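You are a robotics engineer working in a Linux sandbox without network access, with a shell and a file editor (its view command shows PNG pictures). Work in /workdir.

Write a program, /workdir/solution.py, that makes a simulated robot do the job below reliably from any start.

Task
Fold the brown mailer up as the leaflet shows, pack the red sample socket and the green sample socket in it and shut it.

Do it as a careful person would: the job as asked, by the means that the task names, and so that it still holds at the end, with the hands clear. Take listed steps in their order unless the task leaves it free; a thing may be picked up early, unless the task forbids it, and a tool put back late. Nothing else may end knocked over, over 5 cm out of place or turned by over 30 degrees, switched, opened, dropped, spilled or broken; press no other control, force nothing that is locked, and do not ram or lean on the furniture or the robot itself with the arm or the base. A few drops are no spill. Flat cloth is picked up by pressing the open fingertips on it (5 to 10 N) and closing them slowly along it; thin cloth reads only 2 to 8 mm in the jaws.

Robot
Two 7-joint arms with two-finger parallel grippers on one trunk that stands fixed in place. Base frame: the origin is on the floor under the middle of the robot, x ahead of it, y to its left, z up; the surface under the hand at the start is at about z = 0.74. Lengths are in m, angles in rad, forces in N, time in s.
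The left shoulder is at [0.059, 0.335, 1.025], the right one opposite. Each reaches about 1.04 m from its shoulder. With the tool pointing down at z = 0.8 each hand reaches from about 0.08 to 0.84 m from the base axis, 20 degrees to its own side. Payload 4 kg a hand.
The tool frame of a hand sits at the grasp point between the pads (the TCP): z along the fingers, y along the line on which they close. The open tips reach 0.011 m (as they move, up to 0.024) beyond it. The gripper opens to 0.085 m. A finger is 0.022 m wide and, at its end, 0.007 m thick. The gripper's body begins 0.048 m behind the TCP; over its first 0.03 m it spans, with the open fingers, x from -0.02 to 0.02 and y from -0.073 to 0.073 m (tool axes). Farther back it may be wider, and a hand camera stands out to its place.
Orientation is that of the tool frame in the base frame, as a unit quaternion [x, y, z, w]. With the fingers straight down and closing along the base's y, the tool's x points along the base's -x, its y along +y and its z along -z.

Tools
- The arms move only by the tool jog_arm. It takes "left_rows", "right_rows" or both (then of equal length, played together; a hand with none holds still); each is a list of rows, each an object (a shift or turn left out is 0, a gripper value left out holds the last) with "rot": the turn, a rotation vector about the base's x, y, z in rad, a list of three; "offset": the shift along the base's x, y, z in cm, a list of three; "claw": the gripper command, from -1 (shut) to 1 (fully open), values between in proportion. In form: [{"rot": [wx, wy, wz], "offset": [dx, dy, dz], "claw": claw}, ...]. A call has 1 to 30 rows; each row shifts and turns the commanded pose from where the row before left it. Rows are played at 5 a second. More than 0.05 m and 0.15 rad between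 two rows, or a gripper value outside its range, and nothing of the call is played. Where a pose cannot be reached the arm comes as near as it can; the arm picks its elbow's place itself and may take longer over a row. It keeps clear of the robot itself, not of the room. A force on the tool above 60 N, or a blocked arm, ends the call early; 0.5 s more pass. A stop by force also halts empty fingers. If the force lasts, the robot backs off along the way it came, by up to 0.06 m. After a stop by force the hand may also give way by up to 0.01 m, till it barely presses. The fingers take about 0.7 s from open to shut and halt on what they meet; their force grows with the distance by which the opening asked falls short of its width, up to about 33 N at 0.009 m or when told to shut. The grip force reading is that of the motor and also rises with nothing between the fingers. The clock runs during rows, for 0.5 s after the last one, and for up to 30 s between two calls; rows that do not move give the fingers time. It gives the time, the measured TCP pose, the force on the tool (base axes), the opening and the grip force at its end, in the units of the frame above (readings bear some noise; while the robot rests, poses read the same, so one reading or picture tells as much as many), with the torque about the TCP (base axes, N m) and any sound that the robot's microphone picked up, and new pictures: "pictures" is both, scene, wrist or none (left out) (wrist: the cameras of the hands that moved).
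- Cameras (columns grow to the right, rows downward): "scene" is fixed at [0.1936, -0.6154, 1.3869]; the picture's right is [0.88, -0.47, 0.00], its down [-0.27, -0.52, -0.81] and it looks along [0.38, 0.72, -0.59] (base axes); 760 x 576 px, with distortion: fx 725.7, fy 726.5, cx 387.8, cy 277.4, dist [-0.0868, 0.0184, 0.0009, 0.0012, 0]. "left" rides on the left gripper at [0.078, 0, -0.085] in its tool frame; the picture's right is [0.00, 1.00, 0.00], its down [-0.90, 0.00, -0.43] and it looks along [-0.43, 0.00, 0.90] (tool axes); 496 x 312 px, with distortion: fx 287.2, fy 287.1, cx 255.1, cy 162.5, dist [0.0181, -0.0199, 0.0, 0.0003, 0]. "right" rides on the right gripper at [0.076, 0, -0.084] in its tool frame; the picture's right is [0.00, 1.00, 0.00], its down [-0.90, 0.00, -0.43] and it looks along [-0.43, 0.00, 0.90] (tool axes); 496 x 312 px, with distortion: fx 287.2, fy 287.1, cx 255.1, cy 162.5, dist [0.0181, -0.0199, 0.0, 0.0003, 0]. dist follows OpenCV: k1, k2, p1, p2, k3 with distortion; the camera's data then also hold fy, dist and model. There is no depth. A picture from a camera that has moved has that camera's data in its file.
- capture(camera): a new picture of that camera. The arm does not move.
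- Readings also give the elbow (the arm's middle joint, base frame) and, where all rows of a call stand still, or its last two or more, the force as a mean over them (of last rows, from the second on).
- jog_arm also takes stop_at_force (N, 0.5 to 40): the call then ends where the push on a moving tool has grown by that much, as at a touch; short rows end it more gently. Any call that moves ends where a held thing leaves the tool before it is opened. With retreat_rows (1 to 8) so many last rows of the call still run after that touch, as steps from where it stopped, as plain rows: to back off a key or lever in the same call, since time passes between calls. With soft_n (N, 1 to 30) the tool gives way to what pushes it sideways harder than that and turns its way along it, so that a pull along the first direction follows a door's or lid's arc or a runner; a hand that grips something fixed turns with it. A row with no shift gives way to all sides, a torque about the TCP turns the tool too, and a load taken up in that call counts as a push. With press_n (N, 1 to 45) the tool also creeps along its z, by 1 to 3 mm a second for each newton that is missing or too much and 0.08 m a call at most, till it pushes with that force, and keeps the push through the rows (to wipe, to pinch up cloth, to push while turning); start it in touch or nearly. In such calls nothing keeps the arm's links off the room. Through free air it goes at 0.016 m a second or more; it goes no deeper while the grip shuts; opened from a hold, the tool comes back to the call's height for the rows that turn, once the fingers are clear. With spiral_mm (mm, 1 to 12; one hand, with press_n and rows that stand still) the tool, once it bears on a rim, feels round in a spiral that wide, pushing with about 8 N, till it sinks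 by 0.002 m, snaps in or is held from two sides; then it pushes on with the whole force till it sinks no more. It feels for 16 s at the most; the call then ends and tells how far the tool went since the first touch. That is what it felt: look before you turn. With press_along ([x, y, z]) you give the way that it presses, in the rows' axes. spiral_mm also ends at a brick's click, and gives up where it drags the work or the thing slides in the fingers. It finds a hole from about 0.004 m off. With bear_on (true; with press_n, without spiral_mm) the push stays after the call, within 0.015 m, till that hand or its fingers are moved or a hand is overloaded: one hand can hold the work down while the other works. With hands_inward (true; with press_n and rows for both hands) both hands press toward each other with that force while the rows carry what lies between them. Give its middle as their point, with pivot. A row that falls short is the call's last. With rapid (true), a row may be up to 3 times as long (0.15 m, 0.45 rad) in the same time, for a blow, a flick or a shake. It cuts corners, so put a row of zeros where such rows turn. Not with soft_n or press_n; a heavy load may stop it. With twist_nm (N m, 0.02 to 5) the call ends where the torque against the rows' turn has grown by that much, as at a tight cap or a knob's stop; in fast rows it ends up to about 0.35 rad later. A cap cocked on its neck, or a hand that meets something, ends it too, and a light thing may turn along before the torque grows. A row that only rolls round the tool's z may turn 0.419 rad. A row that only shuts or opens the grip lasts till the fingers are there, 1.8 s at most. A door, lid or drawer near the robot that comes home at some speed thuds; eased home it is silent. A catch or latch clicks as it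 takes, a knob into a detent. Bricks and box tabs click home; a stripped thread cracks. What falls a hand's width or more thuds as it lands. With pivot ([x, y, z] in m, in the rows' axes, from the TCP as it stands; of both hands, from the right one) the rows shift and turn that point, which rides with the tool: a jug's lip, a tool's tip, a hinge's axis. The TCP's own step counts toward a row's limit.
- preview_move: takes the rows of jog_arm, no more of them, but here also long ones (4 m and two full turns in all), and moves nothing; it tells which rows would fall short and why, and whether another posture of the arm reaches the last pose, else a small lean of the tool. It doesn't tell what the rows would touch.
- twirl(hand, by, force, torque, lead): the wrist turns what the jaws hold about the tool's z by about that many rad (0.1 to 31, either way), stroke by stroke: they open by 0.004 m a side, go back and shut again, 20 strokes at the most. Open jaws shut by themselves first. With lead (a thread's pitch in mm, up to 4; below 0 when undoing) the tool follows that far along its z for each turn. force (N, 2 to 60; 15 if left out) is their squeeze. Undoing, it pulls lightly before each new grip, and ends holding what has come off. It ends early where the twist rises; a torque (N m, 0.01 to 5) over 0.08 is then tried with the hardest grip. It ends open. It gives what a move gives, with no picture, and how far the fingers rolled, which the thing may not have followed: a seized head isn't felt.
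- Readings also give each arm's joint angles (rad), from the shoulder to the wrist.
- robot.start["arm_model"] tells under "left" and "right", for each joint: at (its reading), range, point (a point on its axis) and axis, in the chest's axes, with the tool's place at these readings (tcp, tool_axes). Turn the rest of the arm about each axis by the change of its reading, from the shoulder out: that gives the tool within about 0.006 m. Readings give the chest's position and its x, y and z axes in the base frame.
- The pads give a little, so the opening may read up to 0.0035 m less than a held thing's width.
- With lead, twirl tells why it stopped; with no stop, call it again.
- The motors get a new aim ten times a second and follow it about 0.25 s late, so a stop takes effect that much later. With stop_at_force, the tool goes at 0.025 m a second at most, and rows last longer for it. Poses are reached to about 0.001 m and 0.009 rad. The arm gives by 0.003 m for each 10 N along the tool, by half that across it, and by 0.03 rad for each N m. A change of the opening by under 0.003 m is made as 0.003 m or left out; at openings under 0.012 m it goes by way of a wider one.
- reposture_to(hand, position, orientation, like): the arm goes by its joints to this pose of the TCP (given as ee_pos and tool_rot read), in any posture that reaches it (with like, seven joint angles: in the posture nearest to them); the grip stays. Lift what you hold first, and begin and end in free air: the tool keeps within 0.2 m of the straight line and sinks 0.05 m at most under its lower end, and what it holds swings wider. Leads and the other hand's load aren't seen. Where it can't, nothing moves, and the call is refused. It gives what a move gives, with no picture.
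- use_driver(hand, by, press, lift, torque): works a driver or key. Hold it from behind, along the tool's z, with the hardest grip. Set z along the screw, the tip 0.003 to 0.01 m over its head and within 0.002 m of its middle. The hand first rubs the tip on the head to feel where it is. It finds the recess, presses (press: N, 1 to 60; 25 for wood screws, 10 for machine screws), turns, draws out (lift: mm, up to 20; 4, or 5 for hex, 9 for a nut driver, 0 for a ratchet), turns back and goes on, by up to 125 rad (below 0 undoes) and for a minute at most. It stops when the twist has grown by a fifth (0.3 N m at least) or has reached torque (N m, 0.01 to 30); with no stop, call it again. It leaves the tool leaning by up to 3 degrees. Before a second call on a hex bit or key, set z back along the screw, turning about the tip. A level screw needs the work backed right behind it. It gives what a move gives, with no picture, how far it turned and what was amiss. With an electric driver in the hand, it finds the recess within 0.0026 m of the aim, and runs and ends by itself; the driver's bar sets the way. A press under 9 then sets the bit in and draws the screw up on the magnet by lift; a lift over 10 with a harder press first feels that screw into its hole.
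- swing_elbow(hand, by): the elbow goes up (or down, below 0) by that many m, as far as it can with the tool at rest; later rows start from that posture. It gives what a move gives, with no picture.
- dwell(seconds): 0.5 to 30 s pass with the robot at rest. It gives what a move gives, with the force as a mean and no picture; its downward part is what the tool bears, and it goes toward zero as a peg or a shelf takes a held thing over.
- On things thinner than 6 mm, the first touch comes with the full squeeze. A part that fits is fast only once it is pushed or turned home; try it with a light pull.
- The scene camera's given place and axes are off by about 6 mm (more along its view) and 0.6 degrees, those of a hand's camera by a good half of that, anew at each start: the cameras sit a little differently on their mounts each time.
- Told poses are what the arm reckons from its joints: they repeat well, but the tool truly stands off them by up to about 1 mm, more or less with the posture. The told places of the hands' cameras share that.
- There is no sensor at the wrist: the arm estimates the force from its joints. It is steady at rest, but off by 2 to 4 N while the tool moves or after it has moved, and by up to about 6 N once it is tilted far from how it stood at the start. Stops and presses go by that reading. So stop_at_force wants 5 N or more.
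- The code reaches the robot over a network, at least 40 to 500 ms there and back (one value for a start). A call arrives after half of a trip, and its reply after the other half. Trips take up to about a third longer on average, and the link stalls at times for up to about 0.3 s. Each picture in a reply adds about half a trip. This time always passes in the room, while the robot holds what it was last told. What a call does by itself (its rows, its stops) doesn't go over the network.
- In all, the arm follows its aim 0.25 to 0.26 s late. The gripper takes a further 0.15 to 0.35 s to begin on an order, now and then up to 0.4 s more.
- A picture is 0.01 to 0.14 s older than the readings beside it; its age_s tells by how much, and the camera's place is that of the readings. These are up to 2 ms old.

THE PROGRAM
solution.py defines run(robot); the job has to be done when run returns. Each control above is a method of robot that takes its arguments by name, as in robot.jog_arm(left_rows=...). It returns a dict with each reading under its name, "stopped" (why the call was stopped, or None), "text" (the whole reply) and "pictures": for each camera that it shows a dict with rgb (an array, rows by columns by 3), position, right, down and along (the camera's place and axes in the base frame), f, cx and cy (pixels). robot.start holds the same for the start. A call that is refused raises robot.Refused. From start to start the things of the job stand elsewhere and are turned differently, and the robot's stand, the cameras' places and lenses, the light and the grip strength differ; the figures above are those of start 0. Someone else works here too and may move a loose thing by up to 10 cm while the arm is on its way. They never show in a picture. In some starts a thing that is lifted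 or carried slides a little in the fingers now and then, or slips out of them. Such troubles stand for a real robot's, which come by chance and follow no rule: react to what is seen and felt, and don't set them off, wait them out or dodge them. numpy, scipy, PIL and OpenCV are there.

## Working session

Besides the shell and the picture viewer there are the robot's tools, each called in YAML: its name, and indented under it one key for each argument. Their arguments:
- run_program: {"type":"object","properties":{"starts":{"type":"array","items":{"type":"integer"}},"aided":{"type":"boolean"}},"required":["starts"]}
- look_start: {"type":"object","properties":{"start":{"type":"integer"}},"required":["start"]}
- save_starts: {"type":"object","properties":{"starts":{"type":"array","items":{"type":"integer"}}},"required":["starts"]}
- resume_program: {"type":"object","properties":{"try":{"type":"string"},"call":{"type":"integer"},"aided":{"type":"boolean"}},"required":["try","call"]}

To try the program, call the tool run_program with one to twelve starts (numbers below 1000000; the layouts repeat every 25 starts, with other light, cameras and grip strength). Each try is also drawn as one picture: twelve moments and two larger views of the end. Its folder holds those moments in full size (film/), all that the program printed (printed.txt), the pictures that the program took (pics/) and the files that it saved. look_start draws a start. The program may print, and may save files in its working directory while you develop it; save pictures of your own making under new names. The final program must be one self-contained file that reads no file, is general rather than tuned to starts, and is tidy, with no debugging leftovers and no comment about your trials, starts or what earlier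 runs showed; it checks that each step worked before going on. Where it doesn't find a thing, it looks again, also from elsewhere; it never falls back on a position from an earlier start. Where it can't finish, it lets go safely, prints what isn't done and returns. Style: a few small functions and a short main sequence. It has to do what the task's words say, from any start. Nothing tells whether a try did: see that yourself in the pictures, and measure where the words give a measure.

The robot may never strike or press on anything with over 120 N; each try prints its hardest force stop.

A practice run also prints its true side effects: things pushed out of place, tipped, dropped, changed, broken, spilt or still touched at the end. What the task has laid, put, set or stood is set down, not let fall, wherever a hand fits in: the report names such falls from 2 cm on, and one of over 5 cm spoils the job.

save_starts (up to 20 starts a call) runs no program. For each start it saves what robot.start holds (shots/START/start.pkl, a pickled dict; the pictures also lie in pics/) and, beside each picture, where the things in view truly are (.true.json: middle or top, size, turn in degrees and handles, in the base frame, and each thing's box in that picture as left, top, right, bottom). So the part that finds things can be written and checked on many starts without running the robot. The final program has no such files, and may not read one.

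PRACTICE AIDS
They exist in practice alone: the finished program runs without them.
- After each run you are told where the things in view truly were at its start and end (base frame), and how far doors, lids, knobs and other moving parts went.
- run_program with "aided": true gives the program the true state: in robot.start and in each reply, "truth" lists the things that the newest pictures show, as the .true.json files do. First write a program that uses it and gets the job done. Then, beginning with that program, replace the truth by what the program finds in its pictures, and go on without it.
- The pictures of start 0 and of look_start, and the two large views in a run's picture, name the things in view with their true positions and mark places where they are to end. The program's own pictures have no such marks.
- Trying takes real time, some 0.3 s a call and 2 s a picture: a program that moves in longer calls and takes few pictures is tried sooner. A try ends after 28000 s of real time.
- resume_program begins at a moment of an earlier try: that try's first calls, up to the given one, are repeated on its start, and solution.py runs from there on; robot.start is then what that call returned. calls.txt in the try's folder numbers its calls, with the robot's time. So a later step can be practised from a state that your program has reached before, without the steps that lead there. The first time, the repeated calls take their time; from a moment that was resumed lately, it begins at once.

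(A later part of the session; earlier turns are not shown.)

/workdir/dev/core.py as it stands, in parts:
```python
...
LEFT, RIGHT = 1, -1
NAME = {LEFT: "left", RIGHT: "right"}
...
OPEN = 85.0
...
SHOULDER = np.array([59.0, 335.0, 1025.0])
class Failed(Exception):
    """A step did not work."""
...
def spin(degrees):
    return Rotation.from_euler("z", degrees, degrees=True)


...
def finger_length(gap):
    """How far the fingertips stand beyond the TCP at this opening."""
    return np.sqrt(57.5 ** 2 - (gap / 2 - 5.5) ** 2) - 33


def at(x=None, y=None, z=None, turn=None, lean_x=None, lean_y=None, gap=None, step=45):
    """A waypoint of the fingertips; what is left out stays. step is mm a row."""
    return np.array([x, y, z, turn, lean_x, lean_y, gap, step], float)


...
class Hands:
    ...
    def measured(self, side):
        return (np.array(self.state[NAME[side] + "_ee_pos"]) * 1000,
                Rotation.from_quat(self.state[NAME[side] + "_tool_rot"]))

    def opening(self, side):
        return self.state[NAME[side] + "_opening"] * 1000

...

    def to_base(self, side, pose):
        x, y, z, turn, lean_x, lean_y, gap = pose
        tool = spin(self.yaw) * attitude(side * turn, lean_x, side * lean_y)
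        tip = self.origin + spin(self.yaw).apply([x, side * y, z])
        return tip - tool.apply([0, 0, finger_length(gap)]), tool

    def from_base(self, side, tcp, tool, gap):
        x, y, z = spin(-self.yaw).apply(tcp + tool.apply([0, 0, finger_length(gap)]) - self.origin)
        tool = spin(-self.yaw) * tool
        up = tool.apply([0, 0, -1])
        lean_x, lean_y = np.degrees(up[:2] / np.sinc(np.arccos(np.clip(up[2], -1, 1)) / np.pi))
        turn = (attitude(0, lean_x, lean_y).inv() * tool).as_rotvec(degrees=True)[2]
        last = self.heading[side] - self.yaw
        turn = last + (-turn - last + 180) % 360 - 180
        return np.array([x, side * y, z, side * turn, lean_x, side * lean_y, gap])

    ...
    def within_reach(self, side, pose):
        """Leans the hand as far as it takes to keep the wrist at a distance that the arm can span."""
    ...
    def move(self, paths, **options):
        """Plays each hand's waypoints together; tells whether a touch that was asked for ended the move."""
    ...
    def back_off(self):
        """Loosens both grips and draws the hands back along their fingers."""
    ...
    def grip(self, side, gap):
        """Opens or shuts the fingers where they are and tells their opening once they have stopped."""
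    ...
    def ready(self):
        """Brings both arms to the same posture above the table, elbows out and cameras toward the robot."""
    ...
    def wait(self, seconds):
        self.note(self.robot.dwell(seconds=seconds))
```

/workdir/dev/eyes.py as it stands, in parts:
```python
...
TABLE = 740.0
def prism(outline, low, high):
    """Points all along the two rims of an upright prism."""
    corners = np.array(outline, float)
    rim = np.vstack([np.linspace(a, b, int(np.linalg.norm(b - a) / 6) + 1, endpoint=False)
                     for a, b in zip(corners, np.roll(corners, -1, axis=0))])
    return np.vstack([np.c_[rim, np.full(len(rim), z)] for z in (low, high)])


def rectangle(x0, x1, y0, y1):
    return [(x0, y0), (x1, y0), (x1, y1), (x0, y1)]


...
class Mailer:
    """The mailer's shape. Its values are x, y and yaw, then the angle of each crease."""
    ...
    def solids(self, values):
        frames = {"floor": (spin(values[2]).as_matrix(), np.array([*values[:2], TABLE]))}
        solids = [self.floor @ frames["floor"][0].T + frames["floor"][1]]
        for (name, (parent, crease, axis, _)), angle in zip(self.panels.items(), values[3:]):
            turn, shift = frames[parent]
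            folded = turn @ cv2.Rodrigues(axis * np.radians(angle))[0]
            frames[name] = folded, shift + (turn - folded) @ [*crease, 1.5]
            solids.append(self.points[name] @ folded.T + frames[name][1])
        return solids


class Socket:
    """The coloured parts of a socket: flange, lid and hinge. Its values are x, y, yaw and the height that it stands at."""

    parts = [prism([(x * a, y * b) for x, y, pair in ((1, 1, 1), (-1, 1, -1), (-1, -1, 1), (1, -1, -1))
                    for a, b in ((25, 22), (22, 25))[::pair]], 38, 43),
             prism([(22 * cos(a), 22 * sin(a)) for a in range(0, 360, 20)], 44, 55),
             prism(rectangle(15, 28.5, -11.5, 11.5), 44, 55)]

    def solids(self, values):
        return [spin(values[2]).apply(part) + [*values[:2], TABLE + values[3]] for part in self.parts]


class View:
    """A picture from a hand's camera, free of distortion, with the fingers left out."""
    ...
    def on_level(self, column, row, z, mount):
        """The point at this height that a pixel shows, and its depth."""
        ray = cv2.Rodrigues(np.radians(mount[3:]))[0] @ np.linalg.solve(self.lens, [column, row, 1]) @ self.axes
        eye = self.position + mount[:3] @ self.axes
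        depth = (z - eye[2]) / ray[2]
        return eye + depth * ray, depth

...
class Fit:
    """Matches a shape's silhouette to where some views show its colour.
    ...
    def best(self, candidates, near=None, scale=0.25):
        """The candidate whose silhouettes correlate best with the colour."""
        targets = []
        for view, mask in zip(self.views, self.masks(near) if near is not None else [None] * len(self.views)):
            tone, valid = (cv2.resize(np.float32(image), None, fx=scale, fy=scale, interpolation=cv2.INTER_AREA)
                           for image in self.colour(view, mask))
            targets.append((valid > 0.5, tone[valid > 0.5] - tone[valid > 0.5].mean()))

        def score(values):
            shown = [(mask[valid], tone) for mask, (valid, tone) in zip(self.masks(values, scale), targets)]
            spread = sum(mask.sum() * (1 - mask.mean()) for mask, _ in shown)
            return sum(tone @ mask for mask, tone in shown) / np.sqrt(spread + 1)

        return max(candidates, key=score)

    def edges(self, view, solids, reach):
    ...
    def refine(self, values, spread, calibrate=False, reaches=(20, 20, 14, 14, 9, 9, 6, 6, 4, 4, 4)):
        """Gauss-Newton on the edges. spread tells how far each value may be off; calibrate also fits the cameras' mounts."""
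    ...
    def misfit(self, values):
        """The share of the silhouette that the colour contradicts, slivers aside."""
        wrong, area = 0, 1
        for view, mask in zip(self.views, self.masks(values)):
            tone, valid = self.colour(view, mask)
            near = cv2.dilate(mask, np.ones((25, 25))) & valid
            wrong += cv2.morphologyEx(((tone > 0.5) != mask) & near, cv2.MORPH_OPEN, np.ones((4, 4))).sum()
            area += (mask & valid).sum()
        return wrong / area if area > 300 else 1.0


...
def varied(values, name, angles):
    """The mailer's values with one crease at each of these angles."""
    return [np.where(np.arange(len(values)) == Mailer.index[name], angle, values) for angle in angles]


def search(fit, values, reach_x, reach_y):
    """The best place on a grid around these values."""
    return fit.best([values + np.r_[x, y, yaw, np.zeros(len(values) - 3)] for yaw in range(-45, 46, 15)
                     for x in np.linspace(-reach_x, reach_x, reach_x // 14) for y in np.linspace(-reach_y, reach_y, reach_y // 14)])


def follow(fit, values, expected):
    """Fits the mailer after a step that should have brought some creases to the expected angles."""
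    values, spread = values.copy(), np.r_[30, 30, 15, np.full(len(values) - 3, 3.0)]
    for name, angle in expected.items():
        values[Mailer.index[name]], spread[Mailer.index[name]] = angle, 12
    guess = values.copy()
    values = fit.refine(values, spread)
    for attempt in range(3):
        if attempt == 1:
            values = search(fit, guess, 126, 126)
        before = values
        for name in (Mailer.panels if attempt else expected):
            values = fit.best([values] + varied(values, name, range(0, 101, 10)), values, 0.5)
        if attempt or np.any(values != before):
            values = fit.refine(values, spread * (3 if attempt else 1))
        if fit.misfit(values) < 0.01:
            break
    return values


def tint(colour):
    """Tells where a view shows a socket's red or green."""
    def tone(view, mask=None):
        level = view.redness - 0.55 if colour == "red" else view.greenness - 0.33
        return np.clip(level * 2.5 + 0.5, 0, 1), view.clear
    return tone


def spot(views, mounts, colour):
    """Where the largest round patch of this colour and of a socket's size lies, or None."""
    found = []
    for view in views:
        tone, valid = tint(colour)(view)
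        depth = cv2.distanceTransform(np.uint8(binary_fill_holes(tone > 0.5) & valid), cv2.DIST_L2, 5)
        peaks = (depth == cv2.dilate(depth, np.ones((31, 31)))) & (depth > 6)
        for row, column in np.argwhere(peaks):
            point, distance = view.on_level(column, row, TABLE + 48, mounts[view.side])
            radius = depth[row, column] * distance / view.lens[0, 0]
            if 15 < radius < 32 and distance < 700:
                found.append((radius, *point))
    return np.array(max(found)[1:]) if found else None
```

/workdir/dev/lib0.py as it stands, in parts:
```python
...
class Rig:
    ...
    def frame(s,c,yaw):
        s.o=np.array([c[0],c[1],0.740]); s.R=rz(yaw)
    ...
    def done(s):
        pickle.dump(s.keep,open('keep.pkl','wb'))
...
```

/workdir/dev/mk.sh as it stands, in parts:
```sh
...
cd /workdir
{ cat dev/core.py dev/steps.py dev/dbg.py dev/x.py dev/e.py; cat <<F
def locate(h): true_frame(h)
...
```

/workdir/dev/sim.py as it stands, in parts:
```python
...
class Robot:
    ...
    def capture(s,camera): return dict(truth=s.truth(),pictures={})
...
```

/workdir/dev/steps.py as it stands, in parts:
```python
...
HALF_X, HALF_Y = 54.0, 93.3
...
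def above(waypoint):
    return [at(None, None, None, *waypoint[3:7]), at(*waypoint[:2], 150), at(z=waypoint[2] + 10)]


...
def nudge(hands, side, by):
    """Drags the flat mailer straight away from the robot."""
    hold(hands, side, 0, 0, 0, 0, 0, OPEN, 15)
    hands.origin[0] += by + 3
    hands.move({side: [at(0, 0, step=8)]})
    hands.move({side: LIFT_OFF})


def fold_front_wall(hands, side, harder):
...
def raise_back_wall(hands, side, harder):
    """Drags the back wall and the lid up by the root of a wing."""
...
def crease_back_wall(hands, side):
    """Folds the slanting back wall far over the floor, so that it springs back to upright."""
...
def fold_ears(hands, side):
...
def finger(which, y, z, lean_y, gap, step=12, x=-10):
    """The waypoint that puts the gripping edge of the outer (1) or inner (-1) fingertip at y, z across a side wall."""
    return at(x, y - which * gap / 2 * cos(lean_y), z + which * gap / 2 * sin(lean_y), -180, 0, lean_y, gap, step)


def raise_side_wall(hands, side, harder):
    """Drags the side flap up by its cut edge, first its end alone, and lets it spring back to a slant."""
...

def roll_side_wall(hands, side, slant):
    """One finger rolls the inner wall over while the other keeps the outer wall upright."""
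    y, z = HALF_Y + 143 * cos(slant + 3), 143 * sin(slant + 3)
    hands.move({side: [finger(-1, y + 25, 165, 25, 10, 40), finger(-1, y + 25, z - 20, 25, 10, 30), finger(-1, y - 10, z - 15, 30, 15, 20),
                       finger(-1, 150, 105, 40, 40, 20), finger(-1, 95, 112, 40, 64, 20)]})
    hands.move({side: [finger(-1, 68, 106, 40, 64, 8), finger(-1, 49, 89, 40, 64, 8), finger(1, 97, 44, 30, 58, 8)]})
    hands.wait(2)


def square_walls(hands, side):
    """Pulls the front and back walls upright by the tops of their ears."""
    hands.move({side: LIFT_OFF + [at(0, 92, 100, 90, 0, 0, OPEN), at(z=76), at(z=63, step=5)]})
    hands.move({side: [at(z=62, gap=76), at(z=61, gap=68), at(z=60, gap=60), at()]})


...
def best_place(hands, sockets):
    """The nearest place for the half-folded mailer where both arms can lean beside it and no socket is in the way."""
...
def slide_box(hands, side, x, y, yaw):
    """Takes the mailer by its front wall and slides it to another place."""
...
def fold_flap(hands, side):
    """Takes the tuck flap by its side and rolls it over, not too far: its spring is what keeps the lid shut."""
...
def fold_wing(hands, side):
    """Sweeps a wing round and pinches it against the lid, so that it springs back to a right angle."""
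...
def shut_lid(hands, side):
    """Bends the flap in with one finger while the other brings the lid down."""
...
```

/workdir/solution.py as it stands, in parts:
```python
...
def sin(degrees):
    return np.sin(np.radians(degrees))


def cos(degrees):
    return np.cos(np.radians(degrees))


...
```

```bash
cd /workdir; cat /tmp/p2.py; python3 - <<'E'
import re
s=open('dev/eyes.py').read()
s=s.replace('''                    for a, b in ((25, 22), (22, 25))[::pair]], 38, 43),
             prism([(22 * cos(a), 22 * sin(a)) for a in range(0, 360, 20)], 44, 55),
             prism(rectangle(15, 28.5, -11.5, 11.5), 44, 55)]''','''                    for a, b in ((24, 21), (21, 24))[::pair]], 39.5, 45),
             prism([(1.5 + 21 * cos(a), 21 * sin(a)) for a in range(0, 360, 20)], 45, 53.5),
             prism(rectangle(15, 26.5, -10.5, 10.5), 45, 53)]''')
s=s.replace('''        """The candidate whose silhouettes correlate best with the colour."""''','''        """The candidate whose silhouettes correlate best with the colour; near stays unless one is clearly better."""''')
s=s.replace('''        return max(candidates, key=score)
''','''        best = max(candidates, key=score)
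        return near if near is not None and score(best) < 1.002 * score(near) else best
''')
s=s.replace('''            near = cv2.dilate(mask, np.ones((25, 25))) & valid
            wrong += cv2.morphologyEx(((tone > 0.5) != mask) & near, cv2.MORPH_OPEN, np.ones((4, 4))).sum()''','''            differs = np.where(mask, ~binary_fill_holes(tone > 0.5), tone > 0.5) & valid
            wrong += cv2.morphologyEx(differs & cv2.dilate(mask, np.ones((25, 25))), cv2.MORPH_OPEN, np.ones((4, 4))).sum()''')
a=s.index('    guess = values.copy()\n'); b=s.index('def tint')
s=s[:a]+'''    best = fit.refine(values, spread)
    for names, afar in ((expected, False), (Mailer.panels, False), (Mailer.panels, True), (Mailer.panels, False)):
        misfit = fit.misfit(best)
        if misfit < (0.002 if names is expected else 0.01):
            break
        trial = search(fit, values, 126, 126) if afar else best
        for name in names:
            trial = fit.best(varied(trial, name, range(0, 91, 10)), trial, 0.5)
        trial = fit.refine(trial, spread * (1 if names is expected else 3))
        if fit.misfit(trial) < misfit - 0.002:
            best = trial
    return best


'''+s[b:]
open('dev/eyes.py','w').write(s)
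E
for r in 8 14 18 23; do python3 /tmp/p2.py 037_start$r; done
```

```text
exec(open('/workdir/dev/off.py').read())
rows=[]; show=sys.argv[2].split(',') if len(sys.argv)>2 else []
for run in sys.argv[1].split(','):
    D=[d for d in load(run) if len(d['views'])>1]; M={sd:np.zeros(6) for sd in NAME}; print('==',run)
    for i,d in enumerate(D):
        t0=time.time(); fit=Fit(Mailer(),views(d),card,M)
        if i==0:
            sp=np.r_[50,50,20,np.zeros(16)]; v=fit.refine(fit.refine(search(fit,np.r_[410,50,np.zeros(17)],154,210),sp),sp,True,(9,6,6,4,4,4,3,3))
        else: v=follow(fit,v,EXP(d['tag']))
        print(report(d,v,fit),'%.1fs'%(time.time()-t0))
        if f'{run[9:]}:{i}' in show: rows.append(overlay(fit,v,d))
if rows: save(rows)
== 037_start8
flat       [-1.1  1.4 -0.1] mis 0.000 1.7s
front      [-1.8  1.1  0.1] mis 0.000 0.3s
back1      [-1.5  0.7  0.2] mis 0.000 back=42/? 0.3s
back2      [-1.5  0.8  0.2] mis 0.000 back=77/? 0.3s
earsleft   [-1.9  1.   0.3] mis 0.000 Lbe=84/87 0.3s
earsright  [-1.1  0.8  0.1] mis 0.000 Lbe=84/87 0.3s
raiseright [-1.6  0.7  0.1] mis 0.000 Lbe=84/87 0.3s
raiseleft  [-0.7  1.1  0.1] mis 0.000 Louter=38/? Linner=13/9 0.3s
lockL      [-1.2  1.3  0. ] mis 0.001 front=89/? back=86/? Lbe=90/? 0.3s
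lockR      [-0.8  0.5 -0.3] mis 0.001 front=89/? back=87/? flap=4/1 Ltop=91/87 Rbe=90/? 0.3s
red        [-1.   0.3 -0.3] mis 0.001 flap=4/1 Ltop=91/87 Rwing=3/-1 0.3s
green      [-0.8  0.3 -0.2] mis 0.001 flap=4/1 Lwing=4/1 Ltop=91/87 Rwing=3/-1 0.3s
green      [-1.2  0.3 -0.2] mis 0.002 flap=4/1 Lwing=5/1 Ltop=92/87 Rwing=3/-1 0.3s
slide      [-1.7  0.9  0.2] mis 0.001 flap=4/1 Lwing=5/1 Ltop=92/87 Rwing=3/-1 0.3s
flap       [-0.5  0.7  0.1] mis 0.003 lid=5/2 Ltop=92/87 0.6s
wingleft   [-1.2  0.1 -0. ] mis 0.003 lid=6/2 Lwing=98/95 Ltop=92/87 0.6s
wingright  [-1.5  0.8  0.3] mis 0.001 lid=6/2 Lwing=98/95 Ltop=92/87 Rwing=101/94 0.3s
lid        [-1.   0.6  0. ] mis 0.001 lid=91/? flap=88/? Lwing=98/95 Ltop=92/87 Rwing=101/94 0.3s
== 037_start14
flat       [-0.4 -1.1 -0.6] mis 0.000 1.7s
front      [-0.2 -1.2 -0.2] mis 0.001 0.3s
back1      [-0.2 -1.3 -0.2] mis 0.000 back=42/? Lwing=4/-0 0.3s
back2      [-0.1 -1.6 -0.3] mis 0.001 back=77/? 0.3s
earsleft   [ 0.2 -1.9 -0.2] mis 0.000 0.3s
earsright  [ 0.3 -1.6  0.1] mis 0.000 Rfe=78/84 Rbe=79/83 1.5s
raiseright [-0.  -1.8 -0. ] mis 0.000 Rfe=78/84 Rbe=78/83 0.4s
raiseleft  [ 0.8 -1.3 -0.1] mis 0.000 Rfe=78/84 Rbe=78/83 0.4s
lockL      [ 1.4 -1.2 -0.1] mis 0.003 Lfe=35/85 Lbe=75/84 Louter=47/51 Ltop=54/31 Linner=52/78 3.0s
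lockL      [ 0.5 -1.7  0.3] mis 0.003 front=78/? back=77/? Lfe=87/? Lbe=93/? Ltop=38/29 Linner=67/78 Rfe=49/80 0.8s
== 037_start18
flat       [-0.5  1.5 -0.3] mis 0.000 1.7s
nudged     [ 0.6  1.1 -0.3] mis 0.000 0.3s
front      [-0.5  0.8  0. ] mis 0.000 0.3s
back1      [-0.   1.3  0.3] mis 0.000 back=40/? 0.3s
back2      [0.2 1.3 0.2] mis 0.000 back=77/? 0.3s
earsleft   [-0.4  1.8  0.3] mis 0.000 Lbe=81/87 0.3s
earsright  [0.5 1.  0.1] mis 0.000 Lbe=81/87 Rbe=87/84 0.3s
raiseright [ 0.8  1.1 -0.1] mis 0.000 Lbe=80/87 Rbe=88/84 0.3s
raiseleft  [ 0.5  1.2 -0.1] mis 0.000 Lbe=80/87 Louter=40/? Ltop=-3/1 Rbe=88/84 0.3s
lockL      [0.7 1.7 0.1] mis 0.003 front=89/? back=88/? Lwing=-3/1 0.7s
lockR      [-0.2  1.2 -0.4] mis 0.001 front=90/? back=87/? Rfe=97/85 Rbe=89/84 Rtop=-13/0 Rinner=43/30 0.7s
lockR      [ 0.3  1.  -0.6] mis 0.002 front=89/? back=88/? Rfe=90/86 Rbe=90/? 0.7s
== 037_start23
flat       [ 0.4 -0.3  0.4] mis 0.000 1.7s
front      [-0.3 -0.6  0.1] mis 0.001 0.3s
back1      [-0.4  0.2  0.1] mis 0.001 back=1/? 0.3s
back2      [-0.5  0.2  0.1] mis 0.001 back=0/? Rbe=-4/0 0.6s
earsleft   [0.2 0.7 0.1] mis 0.001 Rbe=-3/0 0.6s
earsleft   [-0.3 -0.2  0.4] mis 0.000 Linner=-3/-0 Rbe=-3/0 0.6s
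```

```bash
cd /workdir; python3 /tmp/p2.py 037_start8,037_start18 8:0,8:15,18:7 > /dev/null
```

```text
(no output)
```

View /workdir/v/a.png

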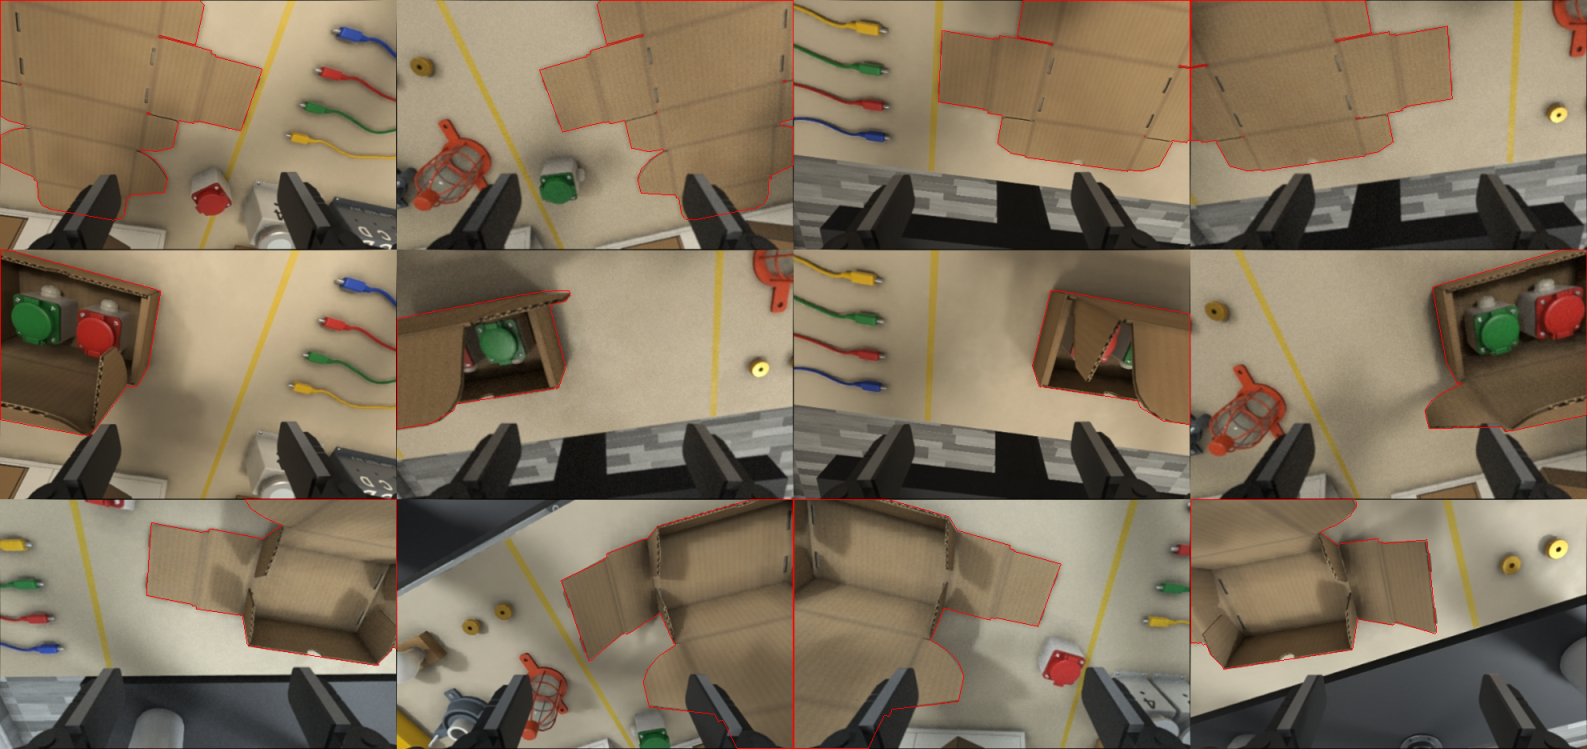

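```bash
cd /workdir; python3 - <<'E'
s=open('dev/eyes.py').read()
s=s.replace('''Its values are x, y, yaw and the height that it stands at."""''','''Its values are x, y and yaw."""''')
s=s.replace("[*values[:2], TABLE + values[3]]","[*values[:2], TABLE]")
a=s.index('def spot(')
s=s[:a]+'''def spot(views, mounts, colour):
    """Where the largest full, round patch of this colour and of a socket's size lies, or None."""
    found = []
    for view in views:
        tone, valid = tint(colour)(view)
        depth = cv2.distanceTransform(np.uint8(binary_fill_holes(tone > 0.5) & valid), cv2.DIST_L2, 5)
        for row, column in np.argwhere((depth == cv2.dilate(depth, np.ones((31, 31)))) & (depth > 6)):
            point, distance = view.on_level(column, row, TABLE + 48, mounts[view.side])
            radius = depth[row, column] * distance / view.lens[0, 0]
            disc = cv2.circle(np.zeros(tone.shape, np.uint8), (int(column), int(row)), int(depth[row, column]), 1, -1)
            if 15 < radius < 32 and distance < 700 and tone[disc > 0].mean() > 0.85:
                found.append((radius, *point))
    return np.array(max(found)[1:]) if found else None


def fit_socket(views, mounts, colour, near):
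    """A socket's x, y and yaw, fitted from a point near its middle."""
    fit, spread = Fit(Socket(), views, tint(colour), mounts), np.r_[10, 10, 20]
    values = fit.best([np.r_[near[:2], yaw] for yaw in range(0, 360, 15)], scale=0.5)
    values = fit.refine(values, spread, reaches=(14, 9, 6, 6))
    return fit.best([fit.refine(values + [0, 0, yaw], spread, reaches=(6, 4, 4)) for yaw in range(0, 360, 90)], scale=1)


class Eyes:
    """Keeps track of the mailer and finds the sockets, with the hands' cameras."""

    def __init__(self, hands):
        self.hands = hands
        self.mounts = {}
        self.views = []
        self.angles = dict.fromkeys(Mailer.panels, 0.0)

    def view(self, side):
        picture = self.hands.robot.capture(camera=NAME[side])["pictures"][NAME[side]]
        return View(side, picture, *self.hands.measured(side), self.hands.opening(side))

    def look(self, x, y, lean_y, turns):
        """Takes a picture with each hand from high above this place."""
        tips = {side: self.hands.tip(side) for side in NAME}
        self.hands.move({side: [at(y=max(tip[1], 150), z=max(tip[2], 130)), at(x, y, 250, turns[side], 0, lean_y, OPEN), at()]
                         for side, tip in tips.items()})
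        return [self.view(side) for side in NAME]

    def survey(self):
        """Looks at the mailer from the front and from the back."""
        turns = {side: (10, -165) if self.hands.tip(side)[3] > -75 else (-165, 10) for side in NAME}
        self.views = [view for i in range(2) for view in self.look(-10, 150, 20, {side: turns[side][i] for side in NAME})]
        return Fit(Mailer(), self.views, card, self.mounts)

    def adopt(self, values):
        self.hands.origin[:2], self.hands.yaw = values[:2], values[2]
        self.angles = dict(zip(Mailer.panels, values[3:]))

    def find_mailer(self):
        """Finds the flat mailer and uses its outline to tell how the cameras sit on their mounts."""
        flat = np.zeros(len(Mailer.panels))
        spread = np.r_[50, 50, 20, flat]
        for place in ((410, 50), (450, -100), (450, 200), (560, 50)):
            self.mounts = {side: np.zeros(6) for side in NAME}
            self.adopt(np.r_[place, 0, flat])
            fit = self.survey()
            values = fit.refine(search(fit, np.r_[place, 0, flat], 154, 210), spread)
            if fit.misfit(values) < 0.15:
                self.adopt(values)
                fit.views = fit.views + self.survey().views
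                values = fit.refine(fit.refine(values, spread), spread, True, (9, 6, 6, 4, 4, 4, 3, 3))
                if fit.misfit(values) < 0.02:
                    return self.adopt(values)
        raise Failed("the flat mailer is not to be seen")

    def check(self, expected):
        """Finds the mailer anew; tells whether these creases have about the angles expected of them."""
        values = np.r_[self.hands.origin[:2], self.hands.yaw, list(self.angles.values())]
        self.adopt(follow(self.survey(), values, expected))
        return all(self.angles[name] > 0.8 * angle for name, angle in expected.items())

    def find_socket(self, colour):
        """Where a socket stands, from the last survey or else from new pictures around the mailer."""
        point = spot(self.views, self.mounts, colour)
        for x, y, lean_y, turn in ((100, 230, 0, -165), (60, 260, 0, 10), (-60, 300, -10, -165), (180, 150, 20, -165)):
            if point is None:
                self.views = self.views + self.look(x, y, lean_y, dict.fromkeys(NAME, turn))
                point = spot(self.views, self.mounts, colour)
        if point is None:
            raise Failed(f"the {colour} socket is not to be seen")
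        return point
'''
open('dev/eyes.py','w').write(s)
s=open('dev/core.py').read()
s=s.replace('''    def to_base(self, side, pose):''','''    def local(self, point, side=LEFT):
        """A point of the base frame in the mailer's frame."""
        return spin(-self.yaw).apply(point - self.origin) * [1, side, 1]

    def span(self, side, x, y):
        """How far a place on the mailer lies from a shoulder, seen from above."""
        return np.linalg.norm((self.local(SHOULDER * [1, side, 1], side) - [x, y, 0])[:2])

    def to_base(self, side, pose):''')
s=s.replace('''        x, y, z = spin(-self.yaw).apply(tcp + tool.apply([0, 0, finger_length(gap)]) - self.origin)
''','''        tip = self.local(tcp + tool.apply([0, 0, finger_length(gap)]), side)
''').replace("return np.array([x, side * y, z, side * turn, lean_x, side * lean_y, gap])","return np.array([*tip, side * turn, lean_x, side * lean_y, gap])")
open('dev/core.py','w').write(s)
E
cat > dev/pack.py <<'E'


# ---------------------------------------------------------------- packing

COLOURS = ("red", "green")
SLOT_Y, GRIP_Z, CARRY_Z = 36.0, 30.0, 125.0


def grip_pose(hands, side, socket):
    """The way to take a socket across its width that keeps the hand's camera clear of the lid."""
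    x, y, _ = hands.local(np.r_[socket[:2], TABLE], side)
    turn = (side * (socket[2] - hands.yaw) + 190) % 180 - 190

    def cost(pose):
        camera = pose[:2] + 105 * np.array([cos(pose[3]), sin(pose[3])])
        room = np.linalg.norm(np.maximum(np.abs(camera - [70, 0]) - [25, 142], 0))
        strain = np.linalg.norm(hands.within_reach(side, pose) - pose)
        return max(0, 55 - room) + strain + abs(pose[3] - hands.tip(side)[3]) / 15

    return min((np.r_[x, y, GRIP_Z, t, 8 * cos(t), 8 * sin(t), 70] for t in (turn, turn + 180) if t < 135), key=cost)


def straddle_socket(hands, eyes, side, colour):
    """Comes down over a socket in stages and looks again at each, until it stands between the fingers."""
    heights, stage = (200, CARRY_Z, 72, GRIP_Z), 0
    socket = eyes.find_socket(colour)
    pose = np.r_[hands.local(socket, side), -165, 0, 0, OPEN]
    for _ in range(12):
        hover = max(heights[stage], min(hands.tip(side)[2], 72), 72)
        hands.move({side: [at(z=max(hands.tip(side)[2], hover)), at(*pose[:2], hover, *pose[3:]), at()]})
        if stage == 3 and hands.move({side: [at(z=GRIP_Z, step=10), at()]}, stop_at_force=10):
            raise Failed("the fingers met something beside the socket")
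        views = [eyes.view(side)]
        near = socket if stage == 3 else spot(views, eyes.mounts, colour)
        if stage == 3:
            if Fit(Socket(), views, tint(colour), eyes.mounts).misfit(socket) < 0.2:
                return
            near = None
        if near is None:
            if stage == 0:
                break
            stage = 0
            continue
        socket = fit_socket(views, eyes.mounts, colour, near)
        aim, pose = pose, grip_pose(hands, side, socket)
        steady = np.linalg.norm((pose - aim)[:2]) < 12 and abs(pose[3] - aim[3]) < 15
        stage = stage + 1 if steady else 1
    raise Failed(f"the {colour} socket did not stay in sight")


def carry(hands, side, path, **options):
    """Moves a socket and makes sure that it is still in the fingers."""
    touched = hands.move({side: path}, **options)
    if not 44 < hands.opening(side) < 58:
        raise Failed("the socket is not in the fingers")
    return touched


def pack_socket(hands, eyes, colour, slot):
    """Sets a socket down in the box's left or right half."""
    side = LEFT if hands.local(eyes.find_socket(colour))[1] > 0 else RIGHT
    straddle_socket(hands, eyes, side, colour)
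    hands.grip(side, 36)
    x, y, _, turn, lean_x, lean_y, _ = hands.tip(side)
    lean = max(lean_x * cos(turn) + lean_y * sin(turn), 4)
    carry(hands, side, [at(z=45, step=10), at(z=CARRY_Z, step=30)])
    if x > 30 or y > 60:
        carry(hands, side, [at(y=max(y, 215), step=30), at(-5, 215, step=30)])
    carry(hands, side, [at(turn=-180, lean_x=-lean, lean_y=0), at(0, side * slot * SLOT_Y, step=30), at(z=110)])
    carry(hands, side, [at(z=GRIP_Z - 3, step=10)], stop_at_force=8)
    if hands.tip(side)[2] > GRIP_Z + 25:
        carry(hands, side, [at(z=CARRY_Z, step=20), at(-5, 215, step=30), at(z=70)])
        carry(hands, side, [at(z=GRIP_Z - 6, step=10)], stop_at_force=8)
    hands.grip(side, hands.opening(side) + 10)
    hands.move({side: [at(z=CARRY_Z, step=20)]})
E
cat > dev/main.py <<'E'


# ---------------------------------------------------------------- the job


def attempt(hands, eyes, step, expected, done=None):
    """Takes a step and looks at the result, up to three times. step is told how often it has been tried."""
    for tried in range(3):
        hands.heard = ""
        try:
            step(tried)
        except Failed as trouble:
            print("A step broke off:", trouble)
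            hands.back_off()
        folded = eyes.check(expected)
        if done() if done else folded:
            return
    raise Failed("three tries did not do it")


def farther_hand(hands, x, y):
    return max(NAME, key=lambda side: hands.span(side, x, y))


def find_things(hands, eyes):
    hands.ready()
    eyes.find_mailer()


def fold_front(hands, eyes):
    side = farther_hand(hands, -134, 25)
    too_near = 205 - hands.to_base(side, [-123, 25, 0, 0, 0, 0, 0])[0][0]
    if too_near > 5:
        attempt(hands, eyes, lambda tried: nudge(hands, -side, too_near), {})
    attempt(hands, eyes, lambda tried: fold_front_wall(hands, side, 2 * tried), {"front": 78})


def fold_back(hands, eyes):
    sockets = [eyes.find_socket(colour) for colour in COLOURS]

    def crowded(side):
        return any(np.linalg.norm(hands.local(socket, side)[:2] - [230, 106]) < 75 for socket in sockets)

    side = min(NAME, key=lambda side: (crowded(side), hands.span(side, 225, 106)))
    attempt(hands, eyes, lambda tried: raise_back_wall(hands, side, 2 * tried), {"back": 42})
    attempt(hands, eyes, lambda tried: crease_back_wall(hands, side), {"back": 78})


def fold_all_ears(hands, eyes):
    place = best_place(hands, [eyes.find_socket(colour) for colour in COLOURS])
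    if place != (*hands.origin[:2], hands.yaw):
        attempt(hands, eyes, lambda tried: slide_box(hands, farther_hand(hands, -54, 10), *place), {})
    for side in NAME:
        attempt(hands, eyes, lambda tried: fold_ears(hands, side), {("front ear", side): 84, ("back ear", side): 84})


def fold_sides(hands, eyes):
    for side in (RIGHT, LEFT):
        attempt(hands, eyes, lambda tried: raise_side_wall(hands, side, 2 * tried), {("outer", side): 39})
    for side, lock in ((LEFT, lock_first_side), (RIGHT, lock_second_side)):
        upright = dict.fromkeys([(name, side) for name in ("outer", "top", "inner", "front ear", "back ear")], 90)
        attempt(hands, eyes, lambda tried: lock(hands, side, eyes.angles), {**upright, "front": 87, "back": 87},
                lambda: "click" in hands.heard and eyes.angles["outer", side] > 80)


def pack_sockets(hands, eyes):
    slot = LEFT if hands.local(eyes.find_socket("red"))[1] > hands.local(eyes.find_socket("green"))[1] else RIGHT
    for colour, slot in zip(COLOURS, (slot, -slot)):
        attempt(hands, eyes, lambda tried: pack_socket(hands, eyes, colour, slot), {},
                lambda: np.all(np.abs(hands.local(eyes.find_socket(colour), slot)[:2] - [0, SLOT_Y]) < [22, 16]))


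def shut_mailer(hands, eyes):
    x, y, _ = hands.origin
    if abs(hands.yaw) > 8 or x < 410 or abs(y) > 100:
        place = max(x, 420), np.clip(y, -95, 95), 0
        attempt(hands, eyes, lambda tried: slide_box(hands, farther_hand(hands, -54, 10), *place), {})
    attempt(hands, eyes, lambda tried: fold_flap(hands, LEFT if hands.origin[1] < 0 else RIGHT), {"flap": 46})
    for side in NAME:
        attempt(hands, eyes, lambda tried: fold_wing(hands, side), {("wing", side): 95})
    shut_lid(hands, RIGHT)
    if not eyes.check({"lid": 91, "flap": 88}) or eyes.angles["lid"] < 84:
        raise Failed("the lid is not down")


STAGES = {"finding the mailer": find_things, "the front wall": fold_front, "the back wall": fold_back,
          "the ears": fold_all_ears, "the side walls": fold_sides, "packing the sockets": pack_sockets,
          "shutting the lid": shut_mailer}
E
python3 - <<'E'
s=open('/workdir/dev/steps.py').read()
a=s.index('def roll_side_wall'); b=s.index('def square_walls')
s=s[:a]+'''def roll_side_wall(hands, side, angles):
    """One finger rolls the inner wall over while the other keeps the outer wall upright."""
    outer, top, inner = np.cumsum([angles[name, side] for name in ("outer", "top", "inner")])
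    y, z = [69, 7, 67] @ np.array([(cos(a), sin(a)) for a in (outer, top, inner)]) + [HALF_Y, 0]
    if inner > 120:
        hands.move({side: [finger(1, 185, 130, 40, OPEN, 40), finger(1, 185, 35, 40, OPEN, 30), finger(1, 140, 45, 40, OPEN, 10),
                           finger(1, 100, 55, 40, 75, 8), finger(1, 97, 44, 30, 58, 8)]})
    else:
        hands.move({side: [finger(-1, y + 25, 165, 25, 10, 40), finger(-1, y + 25, z - 20, 25, 10, 30),
                           finger(-1, y - 10, z - 15, 30, 15, 20), finger(-1, min(y - 10, 150), 105, 40, 40, 20), finger(-1, 95, 112, 40, 64, 20)]})
        hands.move({side: [finger(-1, 68, 106, 40, 64, 8), finger(-1, 49, 89, 40, 64, 8), finger(1, 97, 44, 30, 58, 8)]})
    hands.wait(2)


'''+s[b:]
s=s.replace('side, slant)','side, angles)')
open('/workdir/dev/steps.py','w').write(s)
E
cat dev/loc.py; grep -n "def \|class " dev/sim.py
```

```text
"""loc.py 'python statements' [from_state] [to_state] : runs steps in the replica"""
import sys,os; sys.path.insert(0,'/workdir/dev'); os.chdir('/workdir')
import sim
for f in('core','steps','dbg','x'): exec(open(f'dev/{f}.py').read())
LOG=sys.stdout
kw=eval(os.environ.get('KW','{}')); r=sim.Robot(**kw); h=Hands(r)
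if len(sys.argv)>2 and sys.argv[2]!='-':
    st,hd=pickle.load(open(f'/tmp/st_{sys.argv[2]}.pkl','rb')); r.restore(st); h=Hands(r); h.heading=hd
    for s in NAME: h.aim[s]=(r.aim[NAME[s]][0]*1000,r.aim[NAME[s]][1]); h.gap[s]=r.claw[NAME[s]]*1000
    for t in r.truth():
        if 'now' in t: LAST[t['name']]=t['now']
else: h.heading={1:-180,-1:180}
def locate(h): true_frame(h)
def snap(h,*c): pass
locate(h)
try: exec(sys.argv[1])
finally:
    if len(sys.argv)>3: pickle.dump((r.state(),h.heading),open(f'/tmp/st_{sys.argv[3]}.pkl','wb'))
    if FILM: sim.sheet(eval('FILM'+os.environ.get('SEL','[-12:]')))
5:class Refused(Exception): pass
6:def prism(name,pts,t=1.5):
8:def rect(x0,x1,y0,y1): return [(x0,y0),(x1,y0),(x1,y1),(x0,y1)]
21:def hand(h,col):
36:def q_of(w): return np.arctan2(37,44)-np.arcsin(np.clip((w*500+7.7-13.2)/57.49,-1,1))
37:def w_of(q): return (13.2+57.49*np.sin(np.arctan2(37,44)-q)-7.7)/500
38:class Robot:
40:    def __init__(s,c=(0.39,0.028),yaw=0,socks=((137,225,20),(221,-252,-55)),mu=0.5,msock=0.12,stiff=1.0,angles=None):
43:        def body(n,o):
81:    def creases(s,dt):
97:    def tick(s):
103:    def clear(s):
123:    def pose(s,h):
125:    def force(s,h):
127:    def angle(s,k): return float(np.degrees(s.d.joint(k).qpos[0]))
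128:    def truth(s):
134:    def reply(s,stopped):
141:    def dwell(s,seconds):
144:    def capture(s,camera): return dict(truth=s.truth(),pictures={})
145:    def jog_arm(s,left_rows=None,right_rows=None,pictures=None,stop_at_force=None,press_n=None,bear_on=False,press_along=None,**kw):
175:    def contacts(s):
186:    def draw(s,az=200,el=30,dist=.75,look=(0.03,0,.07),W=400,H=320,f=700):
195:    def state(s): return dict(q=s.d.qpos.copy(),mx=s.mx.copy(),rest=s.rest.copy(),lat=dict(s.lat),aim={h:list(v) for h,v in s.aim.items()},claw=dict(s.claw),w=dict(s.w))
196:    def restore(s,t):
200:def sheet(ims,cols=4,f='v/a.png'):
```

```bash
cd /workdir; df -h . | tail -1; du -sh runs/037_start8/*; ls runs/037_start8/pics | head -8; cat runs/037_start8/pics/$(ls runs/037_start8/pics | grep json | head -1) | head -c 900; echo; head -5 runs/037_start8/calls.txt | cut -c1-200; sed -n 145,174p dev/sim.py
```

```text
/dev/vda        252G  2.1G   80G   3% /
8.0K	runs/037_start8/calls.txt
35M	runs/037_start8/data.pkl
3.0M	runs/037_start8/film
1.5M	runs/037_start8/film.png
16K	runs/037_start8/log.txt
18M	runs/037_start8/pics
0	runs/037_start8/printed.txt
32K	runs/037_start8/solution.py
000_left.json
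000_left.png
000_right.json
000_right.png
000_scene.json
000_scene.png
004_left.json
004_left.png
{"position": [0.4317, 0.1915, 1.0929], "right": [-0.0011, 1.0, 0.0014], "down": [0.9039, 0.0004, 0.4277], "along": [0.4277, 0.0017, -0.9039], "f": 287.2, "cx": 255.1, "cy": 162.5, "fy": 287.1, "dist": [0.0181, -0.0199, 0.0, 0.0003, 0], "model": "radial", "age_s": 0.041}
1 15.0 s reposture_to
2 16.7 s jog_arm
3 17.0 s capture
4 17.4 s capture
5 22.8 s jog_arm
    def jog_arm(s,left_rows=None,right_rows=None,pictures=None,stop_at_force=None,press_n=None,bear_on=False,press_along=None,**kw):
        rows={h:r for h,r in(('left',left_rows),('right',right_rows)) if r}; n=len(next(iter(rows.values()))); assert n<=30 and not kw
        f0={h:s.force(h) for h in rows}; stop=None
        for i in range(n):
            T=20; seg={}
            for h,r in rows.items():
                o=np.array(r[i].get('offset',[0,0,0]))/100; w=np.array(r[i].get('rot',[0,0,0.]))
                if np.linalg.norm(o)>.05 or np.linalg.norm(w)>.15: raise Refused(f'row {o} {w}')
                if 'claw' in r[i]:
                    c=(r[i]['claw']+1)/2*.085
                    if not o.any() and not w.any(): T=max(T,int(abs(c-s.claw[h])/.0012)+25)
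                    s.claw[h]=c
                if stop_at_force: T=max(T,int(np.linalg.norm(o)/.00025))
                seg[h]=(o,w)
            for t in range(T):
                for h,(o,w) in seg.items():
                    s.aim[h]=[s.aim[h][0]+o/T,Rot.from_rotvec(w/T)*s.aim[h][1] if w.any() else s.aim[h][1]]
                    if press_n:
                        u=np.array(press_along,float) if press_along else s.aim[h][1].apply([0,0,1]); s.aim[h][0]=s.aim[h][0]+u*np.clip((press_n+s.force(h)@u)*2e-5,-3e-4,3e-4)
                s.tick()
                for h,(o,w) in seg.items():
                    F=s.force(h)
                    if np.linalg.norm(F)>60: stop='force 60 N'
                    if stop_at_force and o.any() and -(F-f0[h])@o/np.linalg.norm(o)>stop_at_force: stop='touch'
                if stop: break
            if stop:
                for h in rows: s.aim[h]=list(s.pose(h))
                break
        for _ in range(55): s.tick()
        return s.reply(stop)
```

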